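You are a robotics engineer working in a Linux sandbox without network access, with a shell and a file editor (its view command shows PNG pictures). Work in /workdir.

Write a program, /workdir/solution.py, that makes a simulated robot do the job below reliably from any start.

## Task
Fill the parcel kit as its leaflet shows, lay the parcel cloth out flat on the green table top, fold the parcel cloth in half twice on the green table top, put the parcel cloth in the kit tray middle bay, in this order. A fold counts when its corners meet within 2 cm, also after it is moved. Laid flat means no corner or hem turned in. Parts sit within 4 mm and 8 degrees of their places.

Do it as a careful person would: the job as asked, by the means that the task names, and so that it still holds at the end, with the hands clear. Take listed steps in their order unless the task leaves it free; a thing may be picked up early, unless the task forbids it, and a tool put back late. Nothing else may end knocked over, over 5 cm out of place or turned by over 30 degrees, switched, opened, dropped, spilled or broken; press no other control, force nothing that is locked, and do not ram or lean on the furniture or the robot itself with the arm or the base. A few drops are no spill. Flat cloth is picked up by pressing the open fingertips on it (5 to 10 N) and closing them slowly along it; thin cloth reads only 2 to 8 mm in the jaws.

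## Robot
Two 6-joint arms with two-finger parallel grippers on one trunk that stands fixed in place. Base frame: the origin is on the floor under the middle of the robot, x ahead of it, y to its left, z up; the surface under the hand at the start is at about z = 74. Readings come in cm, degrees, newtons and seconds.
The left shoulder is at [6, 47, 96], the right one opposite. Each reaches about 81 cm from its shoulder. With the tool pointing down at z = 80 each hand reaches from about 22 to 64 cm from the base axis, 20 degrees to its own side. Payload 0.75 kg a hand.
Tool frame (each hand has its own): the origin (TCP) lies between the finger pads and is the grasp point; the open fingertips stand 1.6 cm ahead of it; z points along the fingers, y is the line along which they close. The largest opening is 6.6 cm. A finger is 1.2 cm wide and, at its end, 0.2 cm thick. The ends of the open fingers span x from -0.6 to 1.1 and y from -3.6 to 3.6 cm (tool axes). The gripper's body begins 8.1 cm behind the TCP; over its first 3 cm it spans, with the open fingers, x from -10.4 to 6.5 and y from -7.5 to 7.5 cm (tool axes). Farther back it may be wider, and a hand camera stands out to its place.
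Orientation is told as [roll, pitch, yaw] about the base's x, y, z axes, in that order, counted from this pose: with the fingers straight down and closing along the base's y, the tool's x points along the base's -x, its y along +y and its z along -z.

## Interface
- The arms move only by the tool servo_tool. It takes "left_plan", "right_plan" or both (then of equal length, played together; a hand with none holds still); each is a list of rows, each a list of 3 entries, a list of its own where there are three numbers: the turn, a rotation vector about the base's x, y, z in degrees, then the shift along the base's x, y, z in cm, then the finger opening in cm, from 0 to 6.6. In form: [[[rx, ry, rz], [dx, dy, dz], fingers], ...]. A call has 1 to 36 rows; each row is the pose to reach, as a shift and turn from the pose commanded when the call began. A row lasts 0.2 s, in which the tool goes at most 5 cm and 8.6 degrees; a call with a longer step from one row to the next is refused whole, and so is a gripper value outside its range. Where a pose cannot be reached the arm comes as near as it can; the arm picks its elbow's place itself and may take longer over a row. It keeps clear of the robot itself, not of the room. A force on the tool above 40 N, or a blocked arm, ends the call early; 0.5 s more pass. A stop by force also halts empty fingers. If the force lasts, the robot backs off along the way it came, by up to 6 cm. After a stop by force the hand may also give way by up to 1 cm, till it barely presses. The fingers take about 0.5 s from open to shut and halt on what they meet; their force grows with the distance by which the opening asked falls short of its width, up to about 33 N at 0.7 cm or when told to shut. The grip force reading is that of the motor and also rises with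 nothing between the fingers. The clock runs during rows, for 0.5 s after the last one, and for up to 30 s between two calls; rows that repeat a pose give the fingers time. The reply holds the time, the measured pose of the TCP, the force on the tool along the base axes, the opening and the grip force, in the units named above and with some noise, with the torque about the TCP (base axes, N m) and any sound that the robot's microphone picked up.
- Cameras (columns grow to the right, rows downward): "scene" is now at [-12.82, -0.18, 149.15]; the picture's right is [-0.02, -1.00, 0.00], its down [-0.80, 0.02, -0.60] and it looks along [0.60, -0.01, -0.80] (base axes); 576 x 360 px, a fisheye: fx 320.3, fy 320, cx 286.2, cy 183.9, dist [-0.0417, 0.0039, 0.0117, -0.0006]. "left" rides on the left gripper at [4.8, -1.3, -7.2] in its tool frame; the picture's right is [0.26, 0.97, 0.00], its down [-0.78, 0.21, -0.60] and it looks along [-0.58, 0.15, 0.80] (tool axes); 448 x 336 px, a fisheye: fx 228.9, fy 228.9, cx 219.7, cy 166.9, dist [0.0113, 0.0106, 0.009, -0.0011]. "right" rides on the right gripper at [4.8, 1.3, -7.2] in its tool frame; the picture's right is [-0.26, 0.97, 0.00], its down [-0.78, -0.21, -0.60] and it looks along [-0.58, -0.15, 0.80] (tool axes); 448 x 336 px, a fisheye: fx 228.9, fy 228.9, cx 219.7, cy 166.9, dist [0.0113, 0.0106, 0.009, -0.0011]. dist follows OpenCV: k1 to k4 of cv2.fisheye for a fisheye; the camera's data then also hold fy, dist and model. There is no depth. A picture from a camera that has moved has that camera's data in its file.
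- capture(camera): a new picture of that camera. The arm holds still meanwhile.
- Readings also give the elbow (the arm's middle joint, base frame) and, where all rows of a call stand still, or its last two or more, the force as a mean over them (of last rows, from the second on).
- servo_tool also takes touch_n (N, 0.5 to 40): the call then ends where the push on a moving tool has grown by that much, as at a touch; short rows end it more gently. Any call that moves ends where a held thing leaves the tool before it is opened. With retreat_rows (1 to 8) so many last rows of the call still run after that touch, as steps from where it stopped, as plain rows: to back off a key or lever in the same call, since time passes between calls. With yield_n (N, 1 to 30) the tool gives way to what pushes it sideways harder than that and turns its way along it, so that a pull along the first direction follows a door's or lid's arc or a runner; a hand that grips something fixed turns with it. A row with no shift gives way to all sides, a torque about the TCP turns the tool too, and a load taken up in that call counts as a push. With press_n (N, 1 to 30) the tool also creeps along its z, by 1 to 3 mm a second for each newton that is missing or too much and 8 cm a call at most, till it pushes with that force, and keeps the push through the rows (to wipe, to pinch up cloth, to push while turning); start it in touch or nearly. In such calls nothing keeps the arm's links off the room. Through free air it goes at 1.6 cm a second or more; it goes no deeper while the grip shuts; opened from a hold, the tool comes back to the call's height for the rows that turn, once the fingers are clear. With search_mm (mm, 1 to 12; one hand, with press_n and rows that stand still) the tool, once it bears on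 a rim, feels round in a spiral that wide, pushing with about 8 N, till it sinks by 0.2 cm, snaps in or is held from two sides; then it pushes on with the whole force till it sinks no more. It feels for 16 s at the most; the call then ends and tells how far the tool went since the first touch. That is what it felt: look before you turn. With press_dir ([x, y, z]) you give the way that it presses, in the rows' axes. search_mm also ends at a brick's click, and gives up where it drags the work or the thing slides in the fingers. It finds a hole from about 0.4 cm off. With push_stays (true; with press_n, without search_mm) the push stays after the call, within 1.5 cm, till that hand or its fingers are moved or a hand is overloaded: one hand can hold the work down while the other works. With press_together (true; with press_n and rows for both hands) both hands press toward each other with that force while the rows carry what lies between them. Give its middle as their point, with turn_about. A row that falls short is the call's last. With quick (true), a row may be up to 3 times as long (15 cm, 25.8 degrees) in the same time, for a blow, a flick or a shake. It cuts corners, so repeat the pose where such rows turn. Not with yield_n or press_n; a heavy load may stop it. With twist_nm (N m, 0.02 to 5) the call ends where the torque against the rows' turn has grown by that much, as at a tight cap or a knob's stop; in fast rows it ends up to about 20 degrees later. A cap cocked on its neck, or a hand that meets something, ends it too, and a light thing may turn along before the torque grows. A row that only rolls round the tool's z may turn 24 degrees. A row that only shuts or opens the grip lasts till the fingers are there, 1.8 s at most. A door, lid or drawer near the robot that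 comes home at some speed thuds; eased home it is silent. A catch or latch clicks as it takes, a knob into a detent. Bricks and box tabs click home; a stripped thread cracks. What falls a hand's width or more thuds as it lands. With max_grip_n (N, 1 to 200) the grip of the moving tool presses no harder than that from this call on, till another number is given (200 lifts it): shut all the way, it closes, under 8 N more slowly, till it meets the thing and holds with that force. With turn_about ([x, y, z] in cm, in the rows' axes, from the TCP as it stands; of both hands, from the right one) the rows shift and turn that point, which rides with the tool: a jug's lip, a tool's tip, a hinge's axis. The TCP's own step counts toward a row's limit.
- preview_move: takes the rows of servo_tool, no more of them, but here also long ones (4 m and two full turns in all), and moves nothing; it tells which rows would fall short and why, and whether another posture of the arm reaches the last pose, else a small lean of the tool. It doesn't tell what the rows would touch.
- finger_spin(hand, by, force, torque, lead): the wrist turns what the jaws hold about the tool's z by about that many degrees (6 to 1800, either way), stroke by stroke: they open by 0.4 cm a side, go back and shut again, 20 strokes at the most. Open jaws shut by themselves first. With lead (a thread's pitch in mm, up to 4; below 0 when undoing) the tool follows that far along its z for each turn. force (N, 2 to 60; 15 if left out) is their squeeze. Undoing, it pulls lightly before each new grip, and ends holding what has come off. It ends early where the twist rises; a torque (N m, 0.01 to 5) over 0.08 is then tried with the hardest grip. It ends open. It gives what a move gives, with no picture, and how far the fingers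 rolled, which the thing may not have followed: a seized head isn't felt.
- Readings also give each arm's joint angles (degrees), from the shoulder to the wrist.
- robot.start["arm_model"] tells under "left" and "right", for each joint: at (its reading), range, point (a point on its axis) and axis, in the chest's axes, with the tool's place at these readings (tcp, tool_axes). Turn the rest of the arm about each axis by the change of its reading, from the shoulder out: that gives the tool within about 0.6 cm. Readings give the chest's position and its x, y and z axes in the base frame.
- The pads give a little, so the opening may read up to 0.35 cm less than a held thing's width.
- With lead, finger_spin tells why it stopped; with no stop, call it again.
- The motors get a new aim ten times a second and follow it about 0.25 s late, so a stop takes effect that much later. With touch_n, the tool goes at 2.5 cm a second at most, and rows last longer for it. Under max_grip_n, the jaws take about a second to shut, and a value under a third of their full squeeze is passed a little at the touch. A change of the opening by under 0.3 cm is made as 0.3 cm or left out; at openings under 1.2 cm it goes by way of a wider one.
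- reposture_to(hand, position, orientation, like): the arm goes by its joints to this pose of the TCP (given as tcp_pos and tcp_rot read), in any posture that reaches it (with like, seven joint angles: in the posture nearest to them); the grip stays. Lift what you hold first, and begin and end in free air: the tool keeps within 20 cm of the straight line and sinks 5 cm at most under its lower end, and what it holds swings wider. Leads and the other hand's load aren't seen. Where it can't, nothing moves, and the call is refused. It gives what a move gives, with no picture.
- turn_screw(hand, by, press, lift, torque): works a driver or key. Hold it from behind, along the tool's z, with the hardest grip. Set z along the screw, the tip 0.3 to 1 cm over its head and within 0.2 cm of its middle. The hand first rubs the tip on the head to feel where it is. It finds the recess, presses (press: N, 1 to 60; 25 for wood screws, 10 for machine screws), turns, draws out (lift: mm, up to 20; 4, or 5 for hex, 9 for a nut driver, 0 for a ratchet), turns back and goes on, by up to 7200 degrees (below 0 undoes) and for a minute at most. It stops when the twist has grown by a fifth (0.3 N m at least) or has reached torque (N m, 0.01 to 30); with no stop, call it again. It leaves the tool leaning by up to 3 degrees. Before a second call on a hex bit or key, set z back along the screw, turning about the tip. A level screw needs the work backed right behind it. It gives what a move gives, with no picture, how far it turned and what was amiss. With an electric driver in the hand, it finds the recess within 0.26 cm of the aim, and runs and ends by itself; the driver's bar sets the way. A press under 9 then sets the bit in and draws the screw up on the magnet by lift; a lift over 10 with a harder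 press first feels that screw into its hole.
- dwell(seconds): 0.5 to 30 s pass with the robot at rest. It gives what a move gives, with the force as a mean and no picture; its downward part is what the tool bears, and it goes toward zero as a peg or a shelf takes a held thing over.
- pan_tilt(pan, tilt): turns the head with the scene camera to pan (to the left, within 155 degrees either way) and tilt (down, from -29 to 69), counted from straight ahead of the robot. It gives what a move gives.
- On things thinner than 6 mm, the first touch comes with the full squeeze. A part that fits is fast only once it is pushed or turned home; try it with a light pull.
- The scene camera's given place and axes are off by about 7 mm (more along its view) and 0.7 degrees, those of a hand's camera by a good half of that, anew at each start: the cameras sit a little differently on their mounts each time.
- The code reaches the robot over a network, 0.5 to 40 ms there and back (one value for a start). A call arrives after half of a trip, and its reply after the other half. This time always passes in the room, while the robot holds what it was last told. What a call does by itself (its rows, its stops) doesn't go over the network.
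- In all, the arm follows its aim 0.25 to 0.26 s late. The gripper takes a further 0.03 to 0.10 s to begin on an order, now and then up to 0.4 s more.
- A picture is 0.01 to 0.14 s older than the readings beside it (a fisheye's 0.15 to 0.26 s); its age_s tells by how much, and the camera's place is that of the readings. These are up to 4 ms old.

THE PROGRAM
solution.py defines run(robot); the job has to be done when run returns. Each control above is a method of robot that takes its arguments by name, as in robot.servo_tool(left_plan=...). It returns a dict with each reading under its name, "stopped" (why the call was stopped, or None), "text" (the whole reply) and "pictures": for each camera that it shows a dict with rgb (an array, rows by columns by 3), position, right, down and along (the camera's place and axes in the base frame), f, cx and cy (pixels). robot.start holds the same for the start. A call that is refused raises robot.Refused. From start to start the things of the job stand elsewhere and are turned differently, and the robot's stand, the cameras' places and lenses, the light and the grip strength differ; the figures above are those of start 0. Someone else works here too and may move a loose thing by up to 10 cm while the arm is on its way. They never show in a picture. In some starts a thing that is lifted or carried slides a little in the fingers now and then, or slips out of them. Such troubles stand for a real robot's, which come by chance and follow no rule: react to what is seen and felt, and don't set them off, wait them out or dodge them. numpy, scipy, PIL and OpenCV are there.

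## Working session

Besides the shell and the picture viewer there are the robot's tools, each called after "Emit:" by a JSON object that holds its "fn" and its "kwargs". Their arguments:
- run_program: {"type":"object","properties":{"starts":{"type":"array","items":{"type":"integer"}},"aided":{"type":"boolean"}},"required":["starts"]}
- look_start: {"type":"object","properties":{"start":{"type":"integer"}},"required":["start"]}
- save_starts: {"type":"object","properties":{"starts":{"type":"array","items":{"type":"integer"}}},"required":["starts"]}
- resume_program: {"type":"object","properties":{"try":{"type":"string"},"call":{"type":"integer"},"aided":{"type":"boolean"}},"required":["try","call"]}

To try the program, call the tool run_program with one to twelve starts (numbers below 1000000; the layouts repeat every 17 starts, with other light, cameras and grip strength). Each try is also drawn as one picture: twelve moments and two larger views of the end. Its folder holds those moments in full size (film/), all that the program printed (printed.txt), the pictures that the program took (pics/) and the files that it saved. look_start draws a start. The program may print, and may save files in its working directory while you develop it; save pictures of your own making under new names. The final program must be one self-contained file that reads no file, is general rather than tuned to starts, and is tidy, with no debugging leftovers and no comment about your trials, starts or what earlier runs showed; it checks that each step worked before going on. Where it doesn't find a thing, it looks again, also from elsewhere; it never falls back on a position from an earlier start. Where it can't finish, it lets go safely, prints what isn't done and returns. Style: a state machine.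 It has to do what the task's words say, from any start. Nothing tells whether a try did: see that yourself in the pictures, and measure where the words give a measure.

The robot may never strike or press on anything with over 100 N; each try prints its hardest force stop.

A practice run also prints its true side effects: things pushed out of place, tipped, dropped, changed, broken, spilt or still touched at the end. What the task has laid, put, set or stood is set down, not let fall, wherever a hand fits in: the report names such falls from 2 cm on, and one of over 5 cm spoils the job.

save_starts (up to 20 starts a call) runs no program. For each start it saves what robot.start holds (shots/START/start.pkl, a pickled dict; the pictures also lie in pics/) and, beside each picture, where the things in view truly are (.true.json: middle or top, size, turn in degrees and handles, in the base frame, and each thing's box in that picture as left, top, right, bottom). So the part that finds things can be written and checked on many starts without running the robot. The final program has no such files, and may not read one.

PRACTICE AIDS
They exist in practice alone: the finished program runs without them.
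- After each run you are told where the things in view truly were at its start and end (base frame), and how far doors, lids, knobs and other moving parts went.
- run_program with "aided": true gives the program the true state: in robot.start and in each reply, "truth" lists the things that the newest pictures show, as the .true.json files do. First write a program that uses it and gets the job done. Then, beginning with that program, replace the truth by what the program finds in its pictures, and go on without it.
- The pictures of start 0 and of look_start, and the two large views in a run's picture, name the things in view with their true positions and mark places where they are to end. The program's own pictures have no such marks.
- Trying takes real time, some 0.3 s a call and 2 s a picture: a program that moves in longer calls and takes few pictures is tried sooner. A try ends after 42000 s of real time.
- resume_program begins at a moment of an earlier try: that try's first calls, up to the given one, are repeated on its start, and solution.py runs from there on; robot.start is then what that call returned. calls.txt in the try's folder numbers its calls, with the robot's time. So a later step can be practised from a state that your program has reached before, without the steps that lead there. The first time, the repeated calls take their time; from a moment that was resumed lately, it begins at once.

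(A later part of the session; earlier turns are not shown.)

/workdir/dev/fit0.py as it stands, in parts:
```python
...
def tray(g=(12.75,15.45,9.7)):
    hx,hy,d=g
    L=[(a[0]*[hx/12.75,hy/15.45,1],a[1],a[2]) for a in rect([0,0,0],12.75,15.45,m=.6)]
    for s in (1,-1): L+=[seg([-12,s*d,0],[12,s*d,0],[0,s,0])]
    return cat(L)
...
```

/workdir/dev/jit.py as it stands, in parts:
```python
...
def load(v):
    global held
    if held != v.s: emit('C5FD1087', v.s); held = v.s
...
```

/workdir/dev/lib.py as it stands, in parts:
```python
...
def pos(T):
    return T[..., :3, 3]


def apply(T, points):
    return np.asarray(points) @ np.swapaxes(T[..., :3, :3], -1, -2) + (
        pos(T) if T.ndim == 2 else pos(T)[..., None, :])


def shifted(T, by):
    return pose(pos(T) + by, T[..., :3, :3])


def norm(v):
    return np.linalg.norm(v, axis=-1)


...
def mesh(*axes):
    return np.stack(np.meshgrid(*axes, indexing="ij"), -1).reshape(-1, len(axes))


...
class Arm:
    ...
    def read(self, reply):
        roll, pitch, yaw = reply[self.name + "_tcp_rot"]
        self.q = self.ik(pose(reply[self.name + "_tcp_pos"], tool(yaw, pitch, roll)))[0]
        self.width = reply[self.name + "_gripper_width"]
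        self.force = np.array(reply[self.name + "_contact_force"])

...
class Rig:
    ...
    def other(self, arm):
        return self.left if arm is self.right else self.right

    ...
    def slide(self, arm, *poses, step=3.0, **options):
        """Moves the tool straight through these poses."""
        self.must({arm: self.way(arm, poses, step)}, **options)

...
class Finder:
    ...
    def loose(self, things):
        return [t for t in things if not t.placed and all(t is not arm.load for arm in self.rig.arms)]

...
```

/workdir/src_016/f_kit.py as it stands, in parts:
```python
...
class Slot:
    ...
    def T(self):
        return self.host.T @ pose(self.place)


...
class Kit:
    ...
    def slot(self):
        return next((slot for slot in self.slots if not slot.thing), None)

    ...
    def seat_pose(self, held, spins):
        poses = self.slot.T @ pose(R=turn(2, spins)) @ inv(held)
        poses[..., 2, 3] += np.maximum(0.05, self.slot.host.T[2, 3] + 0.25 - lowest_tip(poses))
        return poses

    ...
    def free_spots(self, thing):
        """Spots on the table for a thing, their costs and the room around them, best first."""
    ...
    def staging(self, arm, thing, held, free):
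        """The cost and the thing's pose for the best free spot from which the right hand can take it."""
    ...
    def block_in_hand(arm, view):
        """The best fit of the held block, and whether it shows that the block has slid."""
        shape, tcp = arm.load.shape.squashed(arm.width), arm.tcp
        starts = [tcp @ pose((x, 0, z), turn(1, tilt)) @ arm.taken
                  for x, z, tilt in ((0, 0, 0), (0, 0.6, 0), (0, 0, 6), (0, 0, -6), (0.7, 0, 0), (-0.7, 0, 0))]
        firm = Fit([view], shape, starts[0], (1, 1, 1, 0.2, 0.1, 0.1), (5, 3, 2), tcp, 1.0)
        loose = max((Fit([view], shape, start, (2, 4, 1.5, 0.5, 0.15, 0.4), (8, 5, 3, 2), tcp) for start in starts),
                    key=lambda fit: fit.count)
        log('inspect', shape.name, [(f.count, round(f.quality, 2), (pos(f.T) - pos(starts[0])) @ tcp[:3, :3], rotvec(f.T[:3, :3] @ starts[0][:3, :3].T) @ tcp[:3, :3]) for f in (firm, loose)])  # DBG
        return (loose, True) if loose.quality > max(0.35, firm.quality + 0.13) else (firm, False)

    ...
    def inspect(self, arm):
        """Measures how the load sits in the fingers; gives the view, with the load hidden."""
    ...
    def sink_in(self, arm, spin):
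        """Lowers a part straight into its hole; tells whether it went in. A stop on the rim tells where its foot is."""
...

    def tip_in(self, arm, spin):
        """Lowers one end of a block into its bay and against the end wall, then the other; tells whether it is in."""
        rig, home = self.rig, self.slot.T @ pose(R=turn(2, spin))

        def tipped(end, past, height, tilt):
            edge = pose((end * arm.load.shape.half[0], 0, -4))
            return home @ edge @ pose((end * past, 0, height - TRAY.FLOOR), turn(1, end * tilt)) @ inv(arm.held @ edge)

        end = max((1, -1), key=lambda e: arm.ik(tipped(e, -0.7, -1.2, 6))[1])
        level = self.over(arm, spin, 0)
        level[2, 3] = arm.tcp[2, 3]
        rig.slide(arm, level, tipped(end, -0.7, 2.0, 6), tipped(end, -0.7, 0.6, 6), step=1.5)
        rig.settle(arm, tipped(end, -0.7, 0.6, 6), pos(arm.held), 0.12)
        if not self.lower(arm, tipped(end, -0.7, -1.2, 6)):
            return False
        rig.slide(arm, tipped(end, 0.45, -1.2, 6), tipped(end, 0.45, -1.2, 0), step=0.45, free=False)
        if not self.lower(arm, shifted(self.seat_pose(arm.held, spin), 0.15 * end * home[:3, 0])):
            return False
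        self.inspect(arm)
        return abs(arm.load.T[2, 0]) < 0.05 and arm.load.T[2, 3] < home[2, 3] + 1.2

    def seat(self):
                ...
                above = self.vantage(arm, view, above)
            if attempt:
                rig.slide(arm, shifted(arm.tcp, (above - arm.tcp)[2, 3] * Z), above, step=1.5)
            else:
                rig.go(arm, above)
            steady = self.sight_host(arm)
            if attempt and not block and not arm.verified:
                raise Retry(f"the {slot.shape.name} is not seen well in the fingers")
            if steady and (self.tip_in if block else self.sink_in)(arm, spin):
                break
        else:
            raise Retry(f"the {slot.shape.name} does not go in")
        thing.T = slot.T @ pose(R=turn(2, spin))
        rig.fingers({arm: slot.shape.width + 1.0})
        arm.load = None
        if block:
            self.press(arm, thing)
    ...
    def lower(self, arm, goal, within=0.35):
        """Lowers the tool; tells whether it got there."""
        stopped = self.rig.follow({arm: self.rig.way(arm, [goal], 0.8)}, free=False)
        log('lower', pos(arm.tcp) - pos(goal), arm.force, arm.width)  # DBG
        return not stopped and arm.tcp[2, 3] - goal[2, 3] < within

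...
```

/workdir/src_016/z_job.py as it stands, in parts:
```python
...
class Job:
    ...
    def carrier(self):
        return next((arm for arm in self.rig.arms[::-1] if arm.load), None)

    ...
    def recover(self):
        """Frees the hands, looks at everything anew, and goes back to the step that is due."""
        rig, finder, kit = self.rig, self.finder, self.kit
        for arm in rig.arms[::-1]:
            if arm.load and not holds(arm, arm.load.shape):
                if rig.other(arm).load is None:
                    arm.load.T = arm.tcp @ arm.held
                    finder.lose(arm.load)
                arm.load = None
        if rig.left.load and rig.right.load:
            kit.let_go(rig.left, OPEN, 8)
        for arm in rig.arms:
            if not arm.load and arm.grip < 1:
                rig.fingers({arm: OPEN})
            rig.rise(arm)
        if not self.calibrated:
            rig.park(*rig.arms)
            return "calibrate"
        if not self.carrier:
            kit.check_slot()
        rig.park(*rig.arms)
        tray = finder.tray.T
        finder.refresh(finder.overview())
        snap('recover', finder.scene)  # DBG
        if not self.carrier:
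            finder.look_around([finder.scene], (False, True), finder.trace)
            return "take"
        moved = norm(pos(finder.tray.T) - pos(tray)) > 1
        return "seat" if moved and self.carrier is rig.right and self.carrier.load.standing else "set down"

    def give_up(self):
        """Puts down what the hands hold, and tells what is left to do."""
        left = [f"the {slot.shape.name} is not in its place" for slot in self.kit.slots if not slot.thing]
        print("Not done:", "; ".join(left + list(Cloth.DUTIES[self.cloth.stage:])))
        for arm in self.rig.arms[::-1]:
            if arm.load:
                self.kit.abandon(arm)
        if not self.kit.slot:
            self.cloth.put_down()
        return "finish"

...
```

```bash
cd /workdir; cp -r src src_016b; python3 - <<'E'
import re
p='src/f_kit.py'; s=open(p).read()
s=s.replace("return (loose, True) if loose.quality > max(0.35, firm.quality + 0.13) else (firm, False)","return (loose, True) if loose.quality > max(0.35, firm.quality + 0.075) else (firm, False)")
s=s.replace('''        rig.slide(arm, tipped(end, 0.45, -1.2, 6), tipped(end, 0.45, -1.2, 0), step=0.45, free=False)
        if not self.lower(arm, shifted(self.seat_pose(arm.held, spin), 0.15 * end * home[:3, 0])):
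            return False
        self.inspect(arm)
        return abs(arm.load.T[2, 0]) < 0.05 and arm.load.T[2, 3] < home[2, 3] + 1.2
''','''        rig.slide(arm, tipped(end, 0.35, -1.2, 6), tipped(end, 0.35, -1.2, 0), step=0.45, free=False)
        self.lower(arm, shifted(self.seat_pose(arm.held, spin), 0.15 * end * home[:3, 0]))
        self.inspect(arm)
        feet = apply(arm.load.T, mesh((-1, 1), [0], [-2]) * arm.load.shape.half)
        log('feet', feet[:, 2] - self.slot.host.T[2, 3])  # DBG
        return feet[:, 2].max() < self.slot.host.T[2, 3] + slack
''')
s=s.replace('''    def tip_in(self, arm, spin):
        """Lowers one end of a block into its bay and against the end wall, then the other; tells whether it is in."""''','''    def tip_in(self, arm, spin, slack):
        """Lowers one end of a block into its bay and against the end wall, then the other.

        Tells whether both ends are then less than the slack above the rim.
        """''')
s=s.replace("            if steady and (self.tip_in if block else self.sink_in)(arm, spin):","            if steady and (self.tip_in(arm, spin, 0.3 * attempt - 0.2) if block else self.sink_in(arm, spin)):")
open(p,'w').write(s)
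p='src/z_job.py'; s=open(p).read()
s=s.replace('''        moved = norm(pos(finder.tray.T) - pos(tray)) > 1
        return "seat" if moved and self.carrier is rig.right and self.carrier.load.standing else "set down"
''','''        arm, thing = self.carrier, self.carrier.load
        if arm is rig.right and thing.standing and thing.shape is kit.slot.shape:
            if norm(pos(finder.tray.T) - pos(tray)) > 1 or kit.staging(arm, thing, arm.held, kit.free_spots(thing))[1] is None:
                return "seat"
        return "pass on" if arm is rig.left and isinstance(thing.shape, Block) and thing.shape is kit.slot.shape else "set down"
''')
open(p,'w').write(s)
E
grep -n "did \|RETRY" runs/016_start5[3678]/log.txt runs/016_start62/log.txt | grep RETRY | cut -c1-170 | awk -F: '{print $1 $3 $4}' | head -30; cat dev/s3.out
```

```text
runs/016_start53/log.txt[107 237] RETRY the black foam block is not where it was
runs/016_start53/log.txt[513 942] RETRY a move was stopped the arm fell short
runs/016_start56/log.txt[111 253] RETRY the pink foam block does not go in
runs/016_start57/log.txt[111 247] RETRY the fingers shut to 0.0 cm, not on the thread reel
runs/016_start57/log.txt[410 802] RETRY a move was stopped the arm fell short
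runs/016_start58/log.txt[36 68] RETRY the right camera's sightings do not agree
runs/016_start62/log.txt[270 510] RETRY the fingers shut to 0.0 cm, not on the wax stick
runs/016_start62/log.txt[352 656] RETRY a move was stopped the arm fell short
start 0 True 5 1.8
start 2 True 5 1.8
```

```bash
cd /workdir; python3 - <<'E'
p='src/z_job.py'; s=open(p).read()
a=s.index("        arm, thing = self.carrier, self.carrier.load\n"); b=s.index("    def give_up")
s=s[:a]+'''        arm, thing = self.carrier, self.carrier.load
        moved = norm(pos(finder.tray.T) - pos(tray)) > 1
        crowded = kit.staging(arm, thing, arm.held, kit.free_spots(thing))[1] is None
        if thing.standing and thing.shape is kit.slot.shape and (moved or crowded):
            return "seat" if arm is rig.right else "pass on" if isinstance(thing.shape, Block) else "set down"
        return "set down"

'''+s[b:]
open(p,'w').write(s)
E
grep -B7 "fell short" runs/016_start57/log.txt | cut -c1-300; grep -B5 "fell short" runs/016_start62/log.txt | cut -c1-300;  grep -B4 "fell short" runs/016_start53/log.txt | cut -c1-300; grep -E "^ *(409|410) " runs/016_start57/calls.txt | cut -c1-300; sed -n 120,326p src/a_base.py
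```

```text
[396 772] pair 0.68 3.31 1.00 ((left [22.71 23.07] -45.45 0.39) (right [21.46 -5.4 ] 41.99 0.56))
[399 779] gone 0.00
[402 784] pressed (([-0.03 -0.05  0.12] [ 1.  -1.9 12.4] -0.05 -11.96) ([0.11 0.09 0.03] [-1.   0.1  9.2] -0.18 -19.19))
[404 795] stroked (([-0.1  -0.34  0.12] [ 0.3 -7.   2.9] 0.36) ([-0.17  0.47  0.1 ] [-1.7  1.8 -0.2] 0.24))
[405 796] lifted 0 ((left 4.20 0.24) (right 4.20 0.24))
[407 796] TRUE pinched ((50.15 17.19 74.10) (47.77 -3.52 74.10) (20.47 -4.28 77.20) (23.42 21.43 76.50)) open 0.68 top 78.60 d01 20.9 d32 25.9 d03 27.2 d12 27.5 max 36.8
[407 796] widths (0.24 0.24) ([23.97 20.96 78.31] [22.68 -3.29 78.53])
[410 802] RETRY a move was stopped: the arm fell short
[345 646] lifted 0 ((left 4.70 0.21) (right 4.70 0.23))
[347 646] TRUE pinched ((39.40 -1.89 75.30) (49.09 -3.44 74.10) (61.98 -6.30 78.70) (42.31 -20.01 74.10)) open 0.29 top 79.20 d01 9.9 d32 24.4 d03 18.4 d12 14.0 max 24.4
[347 646] widths (0.21 0.23) ([39.9   0.08 78.69] [60.09 -7.3  79.02])
[351 655] hang (26.80 31.50)
[351 655] lay 20.48 -1.00 19.20 26.80 0 0 (P(45.12 16.06 75.60|x 44.8|z 0.000 0.000 -1.000) P(45.48 -4.42 75.60|x 135.3|z 0.000 0.000 -1.000))
[352 656] RETRY a move was stopped: the arm fell short
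[508 933] TRUE pinched ((38.44 20.64 74.40) (45.94 -5.50 76.60) (14.88 2.46 74.40) (25.64 21.14 74.50)) open 0.66 top 79.00 d01 27.3 d32 21.6 d03 12.8 d12 32.1 max 33.6
[508 933] widths (0.40 0.33) ([46.34 20.24 78.25] [47.31 -3.84 79.05])
[512 940] hang (33.00 38.50)
[512 940] lay 24.12 -1.00 19.20 33.00 0 0 (P(45.25 18.02 75.64|x 44.6|z 0.050 0.049 -0.998) P(45.40 -6.12 75.67|x -30.5|z 0.120 -0.071 -0.990))
[513 942] RETRY a move was stopped: the arm fell short
409 801.2 s servo_tool
410 802.0 s servo_tool
# ---------------------------------------------------------------- one arm

def finger_points(opening, depths):
    """Corners and mid-sides of both wedge-shaped fingers at these tool z."""
    points = []
    for z in depths:
        back = TIP - z
        low, high = max(-0.6 - 0.33 * back, -3.0), min(1.1 + 0.35 * back, 3.5)
        thick = min(0.2 + 0.42 * back, 3.8)
        points.append(mesh(np.linspace(low, high, 3 + int(back / 2)), opening / 2 + np.array([0, thick]), [z]))
    one = np.vstack(points)
    return one, one * [1, -1, 1]


def lowest_tip(poses, opening=0.0):
    return apply(poses, mesh((-0.6, 1.1), (-opening / 2, opening / 2), [TIP]))[..., 2].min(-1)


def backed(poses, distance):
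    return poses @ pose(-distance * Z)


class Arm:
    """Kinematics, shape, calibration and servo state of one arm."""

    BODY = np.array([[x, y, -9.2, 2.4] for x in (-1.3, 1.3) for y in (-5.6, -2.8, 0, 2.8, 5.6)]
                    + [[-8.6, 0, -11.3, 3.0], [-5.0, 0, -12.0, 1.8], [5.2, 0, -7.9, 2.0]]
                    + [[0, 0, z, 4.0] for z in (-13.5, -17.0, -20.5)])

    def __init__(self, name, start):
        model = start["arm_model"][name]
        points, at = np.array(model["point"]), np.array(model["at"])
        self.name = name
        self.sign = np.sign(model["axis"][0][2])
        self.shoulder = points[1] + start["chest position"]
        upper = points[3] - points[1]
        self.lengths = norm(np.array([upper, points[5] - points[3], model["tcp"] - points[5]]))
        outward = upper @ turn(2, self.sign * at[0])[:, 0]
        self.crank = np.degrees(np.arctan2(outward, upper[2])) - at[1]
        self.low, self.high = np.array(model["range"])[[0, 1, 3, 4, 5, 6]].T + [[3], [-3]]
        self.low[[0, 2, 3, 4]], self.high[[0, 2, 3]] = (-100, 21, -110, 13), (110, 160, 110)
        self.offsets = np.zeros(6)
        self.read(start)
        mount = inv(self.fk(self.q)) @ camera_pose(start["pictures"][name])
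        self.mount = pose((4.83, 1.28 * np.sign(mount[1, 3]), -7.25), mount[:3, :3])
        self.command = pose(np.array(start[name + "_tcp_pos"]) + 0.9 * Z, DOWN)
        self.grip = OPEN
        self.load = self.held = self.taken = self.sight = None
        self.verified = False
        self.leads = np.zeros(6)
        # Per joint: friction's dead band, sag per N m of weight, and what else it trails by just here.
        self.trail = np.array([[0.23, 0.43, 0.43, 0.14, 0.11, 0.38], [0, 0.14, 0.15, 0.9, 0.9, 0], [0] * 6])
        self.doubt = np.diag(np.r_[[0.3] * 6, 0.25 * self.trail[0], [0, 0.04, 0.04, 0.4, 0.4, 0.4], [0.1] * 6] ** 2)
        self.park = pose([24, 58 * np.sign(self.shoulder[1]), 106], tool(20 * np.sign(self.shoulder[1])))

    def read(self, reply):
        roll, pitch, yaw = reply[self.name + "_tcp_rot"]
        self.q = self.ik(pose(reply[self.name + "_tcp_pos"], tool(yaw, pitch, roll)))[0]
        self.width = reply[self.name + "_gripper_width"]
        self.force = np.array(reply[self.name + "_contact_force"])

    @property
    def joints(self):
        return self.q + self.offsets

    @property
    def tcp(self):
        return self.fk(self.joints)

    def chain(self, q):
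        """Elbow, wrist and tool pose."""
        yaw = turn(2, self.sign * q[..., 0])
        elbow = self.shoulder + self.lengths[0] * (yaw @ turn(1, q[..., 1] + self.crank))[..., 2]
        forearm = yaw @ turn(1, q[..., 1] + q[..., 2])
        wrist = elbow + self.lengths[1] * forearm[..., 2]
        R = forearm @ turn(2, self.sign * q[..., 3]) @ turn(1, q[..., 4]) @ turn(2, self.sign * q[..., 5])
        return elbow, wrist, pose(wrist + self.lengths[2] * R[..., 2], R)

    def fk(self, q):
        return self.chain(q)[2]

    def ik(self, T):
        """Joint angles, and how many degrees they keep from their limits (below 0: out of reach)."""
        upper, fore, hand = self.lengths
        wrist = pos(T) - hand * T[..., :3, 2] - self.shoulder
        cosine = (norm(wrist) ** 2 - upper ** 2 - fore ** 2) / (2 * upper * fore)
        bend = np.arccos(np.clip(cosine, -1, 1))
        lean = (np.arctan2(norm(wrist[..., :2]), wrist[..., 2])
                - np.arctan2(fore * np.sin(bend), upper + fore * np.cos(bend)))
        yaw, lean, bend = heading(wrist), np.degrees(lean), np.degrees(bend)
        M = np.swapaxes(turn(2, yaw) @ turn(1, lean + bend), -1, -2) @ T[..., :3, :3]
        q = np.stack([self.sign * yaw, lean - self.crank, bend + self.crank,
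                      self.sign * heading(M[..., :, 2]),
                      np.degrees(np.arccos(np.clip(M[..., 2, 2], -1, 1))),
                      self.sign * np.degrees(np.arctan2(M[..., 2, 1], -M[..., 2, 0]))], -1)
        return q, np.minimum(q - self.offsets - self.low, self.high + self.offsets - q).min(-1)

    def balls(self, T, opening):
        """Centres and radii of balls that cover the arm with its tool at T."""
        fingers = np.vstack(finger_points(opening, (TIP, 0.7, -0.3, -1.5, -3.0, -4.5, -6.0)))
        elbow, wrist, _ = self.chain(self.ik(T)[0])
        share = np.linspace(0, 1, 7)[:, None]
        links = [a[..., None, :] * (1 - share) + b[..., None, :] * share
                 for a, b in ((wrist, elbow), (elbow, (elbow + self.shoulder) / 2))]
        centres = np.concatenate([apply(T, np.vstack([fingers, self.BODY[:, :3]]))] + links, -2)
        return centres, np.r_[np.zeros(len(fingers)), self.BODY[:, 3], [4.0] * 14]

    def hand(self, T):
        """The balls that cover the open hand alone."""
        centres, radii = self.balls(T, OPEN)
        return centres[:-14], radii[:-14]

    def line(self, A, B, step=3.0):
        """Joint angles along the straight way from A to B, with gentle ends."""
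        spin = rotvec(B[:3, :3] @ A[:3, :3].T)
        shares = eased(max(norm(pos(B) - pos(A)) / step, norm(spin) / min(6.5, 4 * step)))
        return self.ik(np.array([pose(pos(A) + s * (pos(B) - pos(A)), rot(s * spin) @ A[:3, :3]) for s in shares]))[0]

    def sweep(self, a, b):
        """Joint angles along the straight way from joint angles a to b."""
        T = self.fk(np.linspace(a, b, 13))
        spins = [norm(rotvec(R)) for R in T[1:, :3, :3] @ T[:-1, :3, :3].swapaxes(1, 2)]
        rows = 12 * max(norm(np.diff(pos(T), axis=0)).max() / 3.8, max(spins) / 6.5)
        return a + eased(rows)[:, None] * (b - a)

    def weight(self, q):
        """The torque of the arm's weight on each joint."""
        elbow, wrist, T = self.chain(q)
        yaw = turn(2, self.sign * q[..., 0])
        forearm = yaw @ turn(1, q[..., 1] + q[..., 2])
        masses = (((self.shoulder + elbow) / 2, 0.8), ((elbow + wrist) / 2, 0.73), (wrist, 0.12),
                  (apply(T, [[-0.5, 0, -11]])[..., 0, :], 0.75))
        joints = ((yaw[..., 1], self.shoulder, 0), (yaw[..., 1], elbow, 1), (self.sign * forearm[..., 2], wrist, 3),
                  ((forearm @ turn(2, self.sign * q[..., 3]))[..., 1], wrist, 3), (self.sign * T[..., :3, 2], wrist, 3))
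        torques = [sum(-0.0981 * mass * np.cross(axis, centre - point)[..., 2] for centre, mass in masses[first:])
                   for axis, point, first in joints]
        return np.stack([0 * torques[0]] + torques, -1)

    def pressing(self, q, force):
        """The joint angles to aim at so that the tool, held up at q, presses straight down."""
        levers = np.degrees(self.fk(q + 0.01 * np.eye(6))[:, 2, 3] - self.fk(q)[2, 3])
        return q - force * levers * self.trail[1]

    def commands(self, path):
        """The poses to command for a path, leading each joint by what it trails."""
        moves = np.diff(np.vstack([self.joints, path]), axis=0)
        leads = np.sign(moves) * (np.abs(moves) > 0.012)
        for k in range(1, len(path)):
            if not moves[k].any():
                leads[k] = leads[k - 1]
        if np.abs(moves).sum(0).max() < 1:
            leads *= np.where(leads * self.leads < 0, 0.65, 1)
        self.leads = leads[-1]
        share = np.exp(-np.abs(moves).sum(0).max() / 40)
        kept = np.r_[np.ones(18), [share] * 6]
        self.trail[2] *= share
        self.doubt = self.doubt * np.outer(kept, kept) + (1 - share ** 2) * np.diag(
            np.r_[np.zeros(6), 0.15 * self.trail[0], np.zeros(6), [0.11] * 6] ** 2)
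        band, sag, rest = self.trail
        return self.fk(path - self.offsets + leads * band - sag * self.weight(path) - rest)

    def learn(self, moved):
        """Updates the supposed command and the trailing from where a free move came to rest."""
        q = self.ik(self.command)[0]
        slopes = [(self.ik(nudged(self.command, 0.01 * e))[0] - q) / 0.01 for e in np.eye(6)]
        factors = np.array([-np.sign(self.leads), self.weight(self.joints), np.ones(6)])
        H = np.hstack([np.array(slopes).T] + [np.diag(f) for f in factors])
        noise = np.diag(np.where((self.leads * moved > 0.03) & (np.abs(self.leads) == 1), 0.05, 1.5 * self.trail[0]) ** 2)
        miss = self.q - q - (factors * self.trail).sum(0)
        spread = H @ self.doubt @ H.T + noise
        log('learn', self.name, miss, 'band', self.trail[0], 'sag', self.trail[1], 'F', self.force) if VERBOSE else 0  # DBG
        if miss @ inv(spread) @ miss > 60:
            log('learn: outlier', self.name, miss)  # DBG
            self.command = self.fk(q + miss)
            self.distrust()
            return
        gain = self.doubt @ H.T @ inv(spread)
        self.command = nudged(self.command, gain[:6] @ miss)
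        self.trail += (gain[6:] @ miss).reshape(3, 6)
        self.trail[0] = np.clip(self.trail[0], 0.02, 1.0)
        self.doubt += np.diag([1e-5] * 6 + [1e-4] * 6 + [0] * 6 + [3e-4] * 6) - gain @ H @ self.doubt

    def resync(self):
        """After a stop the command is only known to be near the reading."""
        self.command = self.fk(self.q - self.trail[1] * self.weight(self.joints))
        self.distrust()

    def distrust(self):
        self.doubt[:6], self.doubt[:, :6] = 0, 0
        self.doubt[:6, :6] = np.diag([1.5] * 3 + [0.8] * 3) ** 2


def nudged(T, by):
    return pose(pos(T) + by[3:], T[:3, :3] @ rot(by[:3]))


def eased(rows):
    """Shares of a way that takes so many rows at full speed, slower at both ends."""
    steps = np.r_[0.45, np.ones(int(np.ceil(max(rows - 1.2, 0)))), 0.55, 0.2]
    return np.cumsum(steps) / steps.sum()


def camera_pose(picture):
    u, _, v = np.linalg.svd(np.array([picture["right"], picture["down"], picture["along"]], float).T)
    return pose(picture["position"], u @ v)
```

```bash
cd /workdir; cat > dev/flatlog.py <<'E'
import sys,re,glob,numpy as np
def nums(s): return [float(x) for x in re.findall(r'-?\d+\.?\d*',s)]
for f in sorted(glob.glob('/workdir/runs/%s_start*/log.txt'%sys.argv[1])):
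    C=None
    for l in open(f):
        if 'TRUE look' in l: b=l.split('] ',1)[1]; C=np.array(nums(b)[:12]).reshape(4,3); o=nums(b)[12]; top=nums(b)[13]
        elif '] shape' in l and C is not None and o>=.93:
            d=lambda i,j: np.linalg.norm(C[i]-C[j]); print(f.split('start')[1][:2],l.split()[0][1:],'open',o,'top %.1f'%(top-74.1),'%.1f %.1f %.1f %.1f'%(d(0,1),d(1,2),d(2,3),d(3,0)),'|',l.split('shape')[1].strip())
E
python3 dev/flatlog.py 016; python3 dev/flatlog.py 015; cat dev/s3.out
```

```text
51 416 open 0.96 top 1.7 26.2 39.1 29.4 40.6 | [30.41 42.3  28.04 42.05] area 1.01 1.02 depths -0.85 0.99 tips (0.94 0.95 0.81 0.95) sure 0.96
51 451 open 0.98 top 1.1 27.4 39.1 29.0 40.4 | [29.66 42.37 29.54 41.99] area 1.03 1.03 depths -0.80 0.40 tips (1.38 0.59 29.15 0.95) sure 1.00
51 484 open 0.96 top 1.5 27.1 39.7 29.0 38.4 | [29.98 41.83 29.1  40.5 ] area 0.99 1.01 depths -0.35 0.45 tips (2.16 0.86 29.46 1.10) sure 1.00
51 528 open 0.98 top 1.3 27.9 40.2 29.4 40.7 | [29.81 41.59 29.   41.96] area 1.01 1.02 depths -0.19 0.42 tips (0.59 0.67 1.64 1.04) sure 0.93
52 464 open 0.98 top 1.2 27.6 40.8 29.6 40.8 | [29.63 41.77 29.1  41.03] area 0.99 1.01 depths -0.10 1.16 tips (0.26 0.51 28.23 0.97) sure 1.00
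52 492 open 0.95 top 1.8 24.0 40.4 29.1 39.1 | [28.67 40.74 29.52 40.95] area 0.96 0.98 depths -1.22 3.34 tips (2.96 0.61 3.55 0.59) sure 1.00
52 523 open 0.97 top 1.3 26.6 41.1 29.6 38.9 | [30.07 41.33 28.26 41.24] area 0.98 1.00 depths -0.20 0.67 tips (1.12 0.77 28.12 1.33) sure 1.00
59 364 open 0.96 top 1.0 28.9 41.6 28.9 39.9 | [28.89 52.26 29.39 51.06] area 1.00 1.25 depths -0.13 10.46 tips (0.46 0.58 10.56 30.69) sure 0.68
59 439 open 0.98 top 1.0 29.0 40.6 29.2 41.3 | [29.8  49.44 28.98 49.95] area 1.02 1.21 depths -0.09 8.60 tips (0.61 1.04 8.43 30.46) sure 0.69
59 475 open 0.98 top 2.3 28.3 39.8 29.4 41.3 | [29.65 41.35 29.2  41.23] area 1.00 1.01 depths -0.11 0.44 tips (0.67 0.68 28.73 0.60) sure 0.96
59 508 open 0.98 top 1.4 28.7 40.7 28.8 38.3 | [30.38 50.41 30.23 49.87] area 1.01 1.26 depths -0.11 9.00 tips (1.76 0.66 9.74 30.65) sure 0.85
34 422 open 0.98 top 1.2 27.5 39.7 29.3 39.9 | [29.34 41.84 29.72 41.81] area 1.01 1.02 depths -0.23 0.81 tips (1.08 0.62 1.55 1.09) sure 0.92
37 376 open 0.97 top 1.3 27.5 41.4 29.4 39.6 | [29.41 40.95 28.41 41.24] area 0.98 0.98 depths -0.52 0.49 tips (0.90 0.48 0.96 1.26) sure 0.82
37 395 open 0.97 top 1.3 27.5 41.4 29.4 39.6 | [29.37 40.97 28.52 41.23] area 0.98 0.98 depths -0.47 0.39 tips (0.97 0.46 0.94 1.39) sure 0.82
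37 414 open 0.97 top 1.3 27.5 41.4 29.4 39.6 | [29.36 40.92 28.55 41.18] area 0.97 0.98 depths -0.47 0.44 tips (1.00 0.44 0.85 1.36) sure 0.82
39 429 open 0.97 top 1.7 24.1 41.4 29.4 40.0 | [29.96 41.8  29.86 40.94] area 1.00 1.02 depths -0.35 1.11 tips (0.23 1.01 0.36 2.16) sure 0.91
39 461 open 0.97 top 0.9 28.9 40.6 29.2 40.8 | [29.82 41.48 28.76 41.3 ] area 1.00 1.00 depths -0.12 0.46 tips (0.51 1.24 0.35 0.32) sure 0.82
39 480 open 0.97 top 0.9 28.9 40.6 29.2 40.8 | [30.07 41.3  28.72 41.16] area 1.00 1.00 depths -0.13 0.59 tips (0.74 1.45 0.36 0.23) sure 0.83
39 500 open 0.97 top 0.9 28.9 40.6 29.2 40.8 | [30.1  41.26 28.7  41.13] area 1.00 1.00 depths -0.15 0.57 tips (0.79 1.54 0.39 0.16) sure 0.82
39 520 open 0.97 top 0.9 28.9 40.6 29.2 40.8 | [30.23 41.22 28.63 41.3 ] area 1.00 1.01 depths -0.15 0.70 tips (0.87 1.41 0.47 0.30) sure 0.83
39 540 open 0.97 top 0.9 28.9 40.6 29.2 40.8 | [30.09 41.21 28.71 41.19] area 1.00 1.00 depths -0.17 0.61 tips (0.75 1.43 0.36 0.29) sure 0.82
41 401 open 0.93 top 2.2 27.0 41.2 29.1 36.1 | [29.41 41.5  27.22 40.94] area 0.95 0.97 depths -0.26 1.48 tips (0.14 0.33 0.36 26.89) sure 1.00
42 365 open 0.97 top 0.7 28.7 41.3 29.3 40.8 | [29.34 53.3  29.76 52.54] area 1.02 1.29 depths -0.05 11.95 tips (0.90 0.83 12.13 31.59) sure 0.68
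42 403 open 0.99 top 1.1 28.8 41.4 29.7 41.2 | [30.13 41.36 29.79 41.57] area 1.01 1.03 depths -0.26 0.78 tips (1.20 0.34 0.53 0.85) sure 0.90
44 428 open 0.98 top 1.5 28.3 41.5 29.5 40.3 | [31.27 41.79 31.27 40.87] area 1.01 1.07 depths -0.11 2.51 tips (1.85 0.54 0.41 2.33) sure 0.93
44 450 open 0.96 top 1.4 27.6 40.5 29.1 41.0 | [31.13 40.86 30.88 41.82] area 0.99 1.06 depths -0.35 2.99 tips (2.08 0.40 0.36 3.71) sure 0.93
44 482 open 0.99 top 1.4 28.2 41.0 29.4 40.9 | [31.6  41.58 31.49 41.19] area 1.02 1.08 depths -0.23 2.64 tips (2.54 0.70 0.59 2.08) sure 0.93
44 514 open 0.99 top 1.4 28.2 40.9 29.4 40.9 | [31.71 41.57 31.6  41.2 ] area 1.02 1.08 depths -0.24 2.71 tips (2.42 0.81 0.88 2.07) sure 0.93
46 448 open 0.93 top 1.8 26.5 39.6 28.9 39.4 | [27.65 38.82 28.92 41.51] area 0.94 0.94 depths -0.70 1.73 tips (28.16 0.71 0.73 0.46) sure 1.00
50 381 open 0.95 top 0.8 25.7 41.5 29.5 39.9 | [29.69 40.67 28.87 41.59] area 0.92 1.00 depths -0.49 0.40 tips (0.77 0.22 1.04 5.06) sure 0.70
50 414 open 0.98 top 1.1 28.3 40.5 29.4 41.5 | [30.2  40.71 28.38 41.99] area 1.00 1.00 depths -0.17 0.59 tips (0.97 0.75 0.33 0.89) sure 1.00
start 0 True 5 1.8
start 2 True 5 1.8
start 1 True 1 0.5
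start 3 True 5 3.3
0 GA 2 {'f': <function IDEAL at 0x7fb6065882c0>} 
    1.5>[-1.9,-0.4 -0.5,-0.0 -1.4,-0.6]>2.4 | 1.4>[-1.8,0.0 -0.4,-0.1 -1.1,-0.3]>1.7 | 1.7>[-0.5,-0.1 -1.8,-0.3 -0.2,-1.0]>2.7 | 2.1>[2.3,-0.2 2.0,-0.1 0.2,-0.1]>3.9
1 GA 2 {'f': <function IDEAL at 0x7fb6065882c0>, 'short': True} 
    2.6>[-0.6,-1.2 -1.5,-0.8 1.1,-0.3]>5.1 | 2.4>[3.1,-0.6 2.4,-0.4 1.3,-0.5]>4.3 | 1.9>[-1.8,0.7 0.0,0.9 0.3,0.8]>2.4 | 6.5>[2.7,-1.8 4.0,5.2 4.2,1.3]
2 GA 2 {'f': <function CE at 0x7fb606588220>, 'w': 5.5} 
    t1>10.7>[4.7,-6.6 -7.9,4.1 -2.3,1.5] | t0>8.7>[-3.8,-1.2 3.3,-8.1 -1.5,-4.7] | t0>10.3>[-2.8,-10.9 -5.0,-8.9 1.0,-9.9] | t2>13.7>[10.1,2.0 -3.5,1.1 0.4,11.7]
3 GA 2 {'f': <function CE at 0x7fb606588220>, 'w': 5.5, 'short': True} 
    t0>13.5>[13.1,-3.1 2.7,0.9 10.0,-4.4] | t0>12.1>[8.9,-2.6 13.0,-0.3 0.9,-0.4] | t0>12.5>[10.0,-7.0 -2.3,-4.8 5.7,-6.8] | t0>23.2>[-22.7,-3.4 -22.9,-3.7 -20.4,0.9]
4 GA 2 {'f': <function F at 0x7fb606583c40>, 'wipes': [(0, (0, 2.5), 11), (0, (0, 2.5), 5.5)], 'w': 5.5, 'ang': (None, 0), 'm': ((0, 0), (0, 4.5))} 
    6.2>6.2>6.1>[0.3,-0.4 1.4,0.5 6.1,-0.9] | 21.2>21.2>21.8>[21.1,-2.8 0.1,-0.2 -0.1,2.2] | 6.6>2.6>4.2>[-1.4,0.8 0.1,-0.3 2.4,-0.9]>3.5 | 11.4>6.0>3.0>[-0.1,0.1 1.1,-0.4 2.6,1.4]>2.7
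5 GA 2 {'f': <function F at 0x7fb606583c40>, 'wipes': [(0, (0, 2.5), 11), (0, (0, 2.5), 5.5)], 'heel': 40, 'out': (4, 4), 'w': 5.5, 'ang': (None, 0), 'm': ((0, 0), (0, 4.5))} 
    11.1>5.2>5.2>[0.3,-0.4 0.4,0.7 5.2,-0.3]>4.9 | 21.8>22.0>22.0>[21.0,-6.0 -0.1,-0.2 -0.1,-0.1] | 9.3>2.3>3.8>[-1.3,1.0 0.2,-0.3 2.3,-0.2]>5.6 | 10.2>4.3>4.2>[-0.1,0.1 4.1,0.5 3.1,-0.6]>4.3
6 GA 2 {'f': <function F at 0x7fb606583c40>, 'wipes': [(0, (0, 2.5), 11), (0, (0, 2.5), 5.5)], 'w': 5.5, 'ang': (0, 0), 'm': ((0, 1.5), (0, 1.5)), 'heel': 40, 'out': (4, 4)} 
    6.6>5.9>3.3>[1.9,-1.8 -0.0,-0.3 -0.5,0.4]>1.8 | 7.8>2.7>2.8>[-2.1,1.6 0.1,-0.2 -1.1,1.2]>2.8 | 6.1>5.9>6.0>[-0.4,-0.1 -1.2,-0.9 4.7,-0.1] | 6.7>2.8>3.6>[-1.5,1.1 -0.1,0.0 2.1,0.7]>2.8
7 GA 2 {'f': <function U at 0x7fb606583ba0>, 'w': 5.5, 'ang': (None, 0), 'm': ((0, 0), (0, 4.5))} 
    12.1>[-3.8,-1.8 -10.1,6.6 -5.6,-0.2] | 15.0>[1.4,-4.2 -10.9,7.6 -0.1,-2.7] | 9.5>[-1.6,0.5 -9.5,-0.9 -7.9,-0.5] | 16.7>[-7.8,0.4 0.7,2.0 6.8,8.4]
8 GA 2 {'f': <function U at 0x7fb606583ba0>, 'w': 5.5, 'ang': (0, 0), 'm': ((0, 1.5), (0, 1.5))} 
    9.3>[-9.3,-0.2 -8.3,-2.3 -8.0,-3.7] | 14.3>[-12.8,-6.4 -7.7,-8.2 -10.3,-7.6] | 5.7>[2.6,2.7 -2.9,1.1 -3.0,2.9]>3.5 | 16.7>[3.3,7.0 -11.8,-0.1 -2.6,-0.9]
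9 GA 2 {'f': <function U at 0x7fb606583ba0>, 'w': 5.5, 'ang': (0, 0), 'm': ((0, 1.5), (0, 1.5)), 'short': True} 
    13.0>[-3.3,-6.9 -9.8,-2.8 -12.3,-3.9] | 10.3>[-3.2,-6.5 -4.5,-5.7 -8.7,-5.6] | 15.5>[6.5,14.0 -3.6,7.1 -1.5,14.6] | 7.6>[2.9,-0.7 -4.6,0.6 -1.8,-0.8]
10 GA 2 {'f': <function CL at 0x7fb606583740>, 'ys': (-9, 8.5), 'w': 6.2, 'heel': 35, 'short': True, 'bias': -1.0} 
    t1>6.1>[5.9,1.5 0.6,-0.3 5.9,0.4] | t0>2.9>[-1.4,-2.5 -0.7,-2.3 -0.7,-2.5]>2.4 | t2>7.4>[2.5,3.0 -3.2,0.4 -4.8,1.5] | t0>5.4>[-0.9,5.3 -2.1,1.0 -1.4,1.8]>5.2
11 GA 2 {'f': <function CL at 0x7fb606583740>, 'ys': (-6, 5.5), 'w': 6.2, 'heel': 35, 'bias': -1.0} 
    t1>6.2>[2.3,-5.8 1.0,5.1 2.1,-0.3] | t0>7.0>[-7.0,-0.4 1.7,-5.4 -3.8,-6.6] | t1>3.0>[-0.9,3.0 1.0,2.3 -2.2,2.1]>1.8 | t1>3.6>[0.2,3.9 1.3,2.5 -1.7,3.1]>3.3
887 s
```

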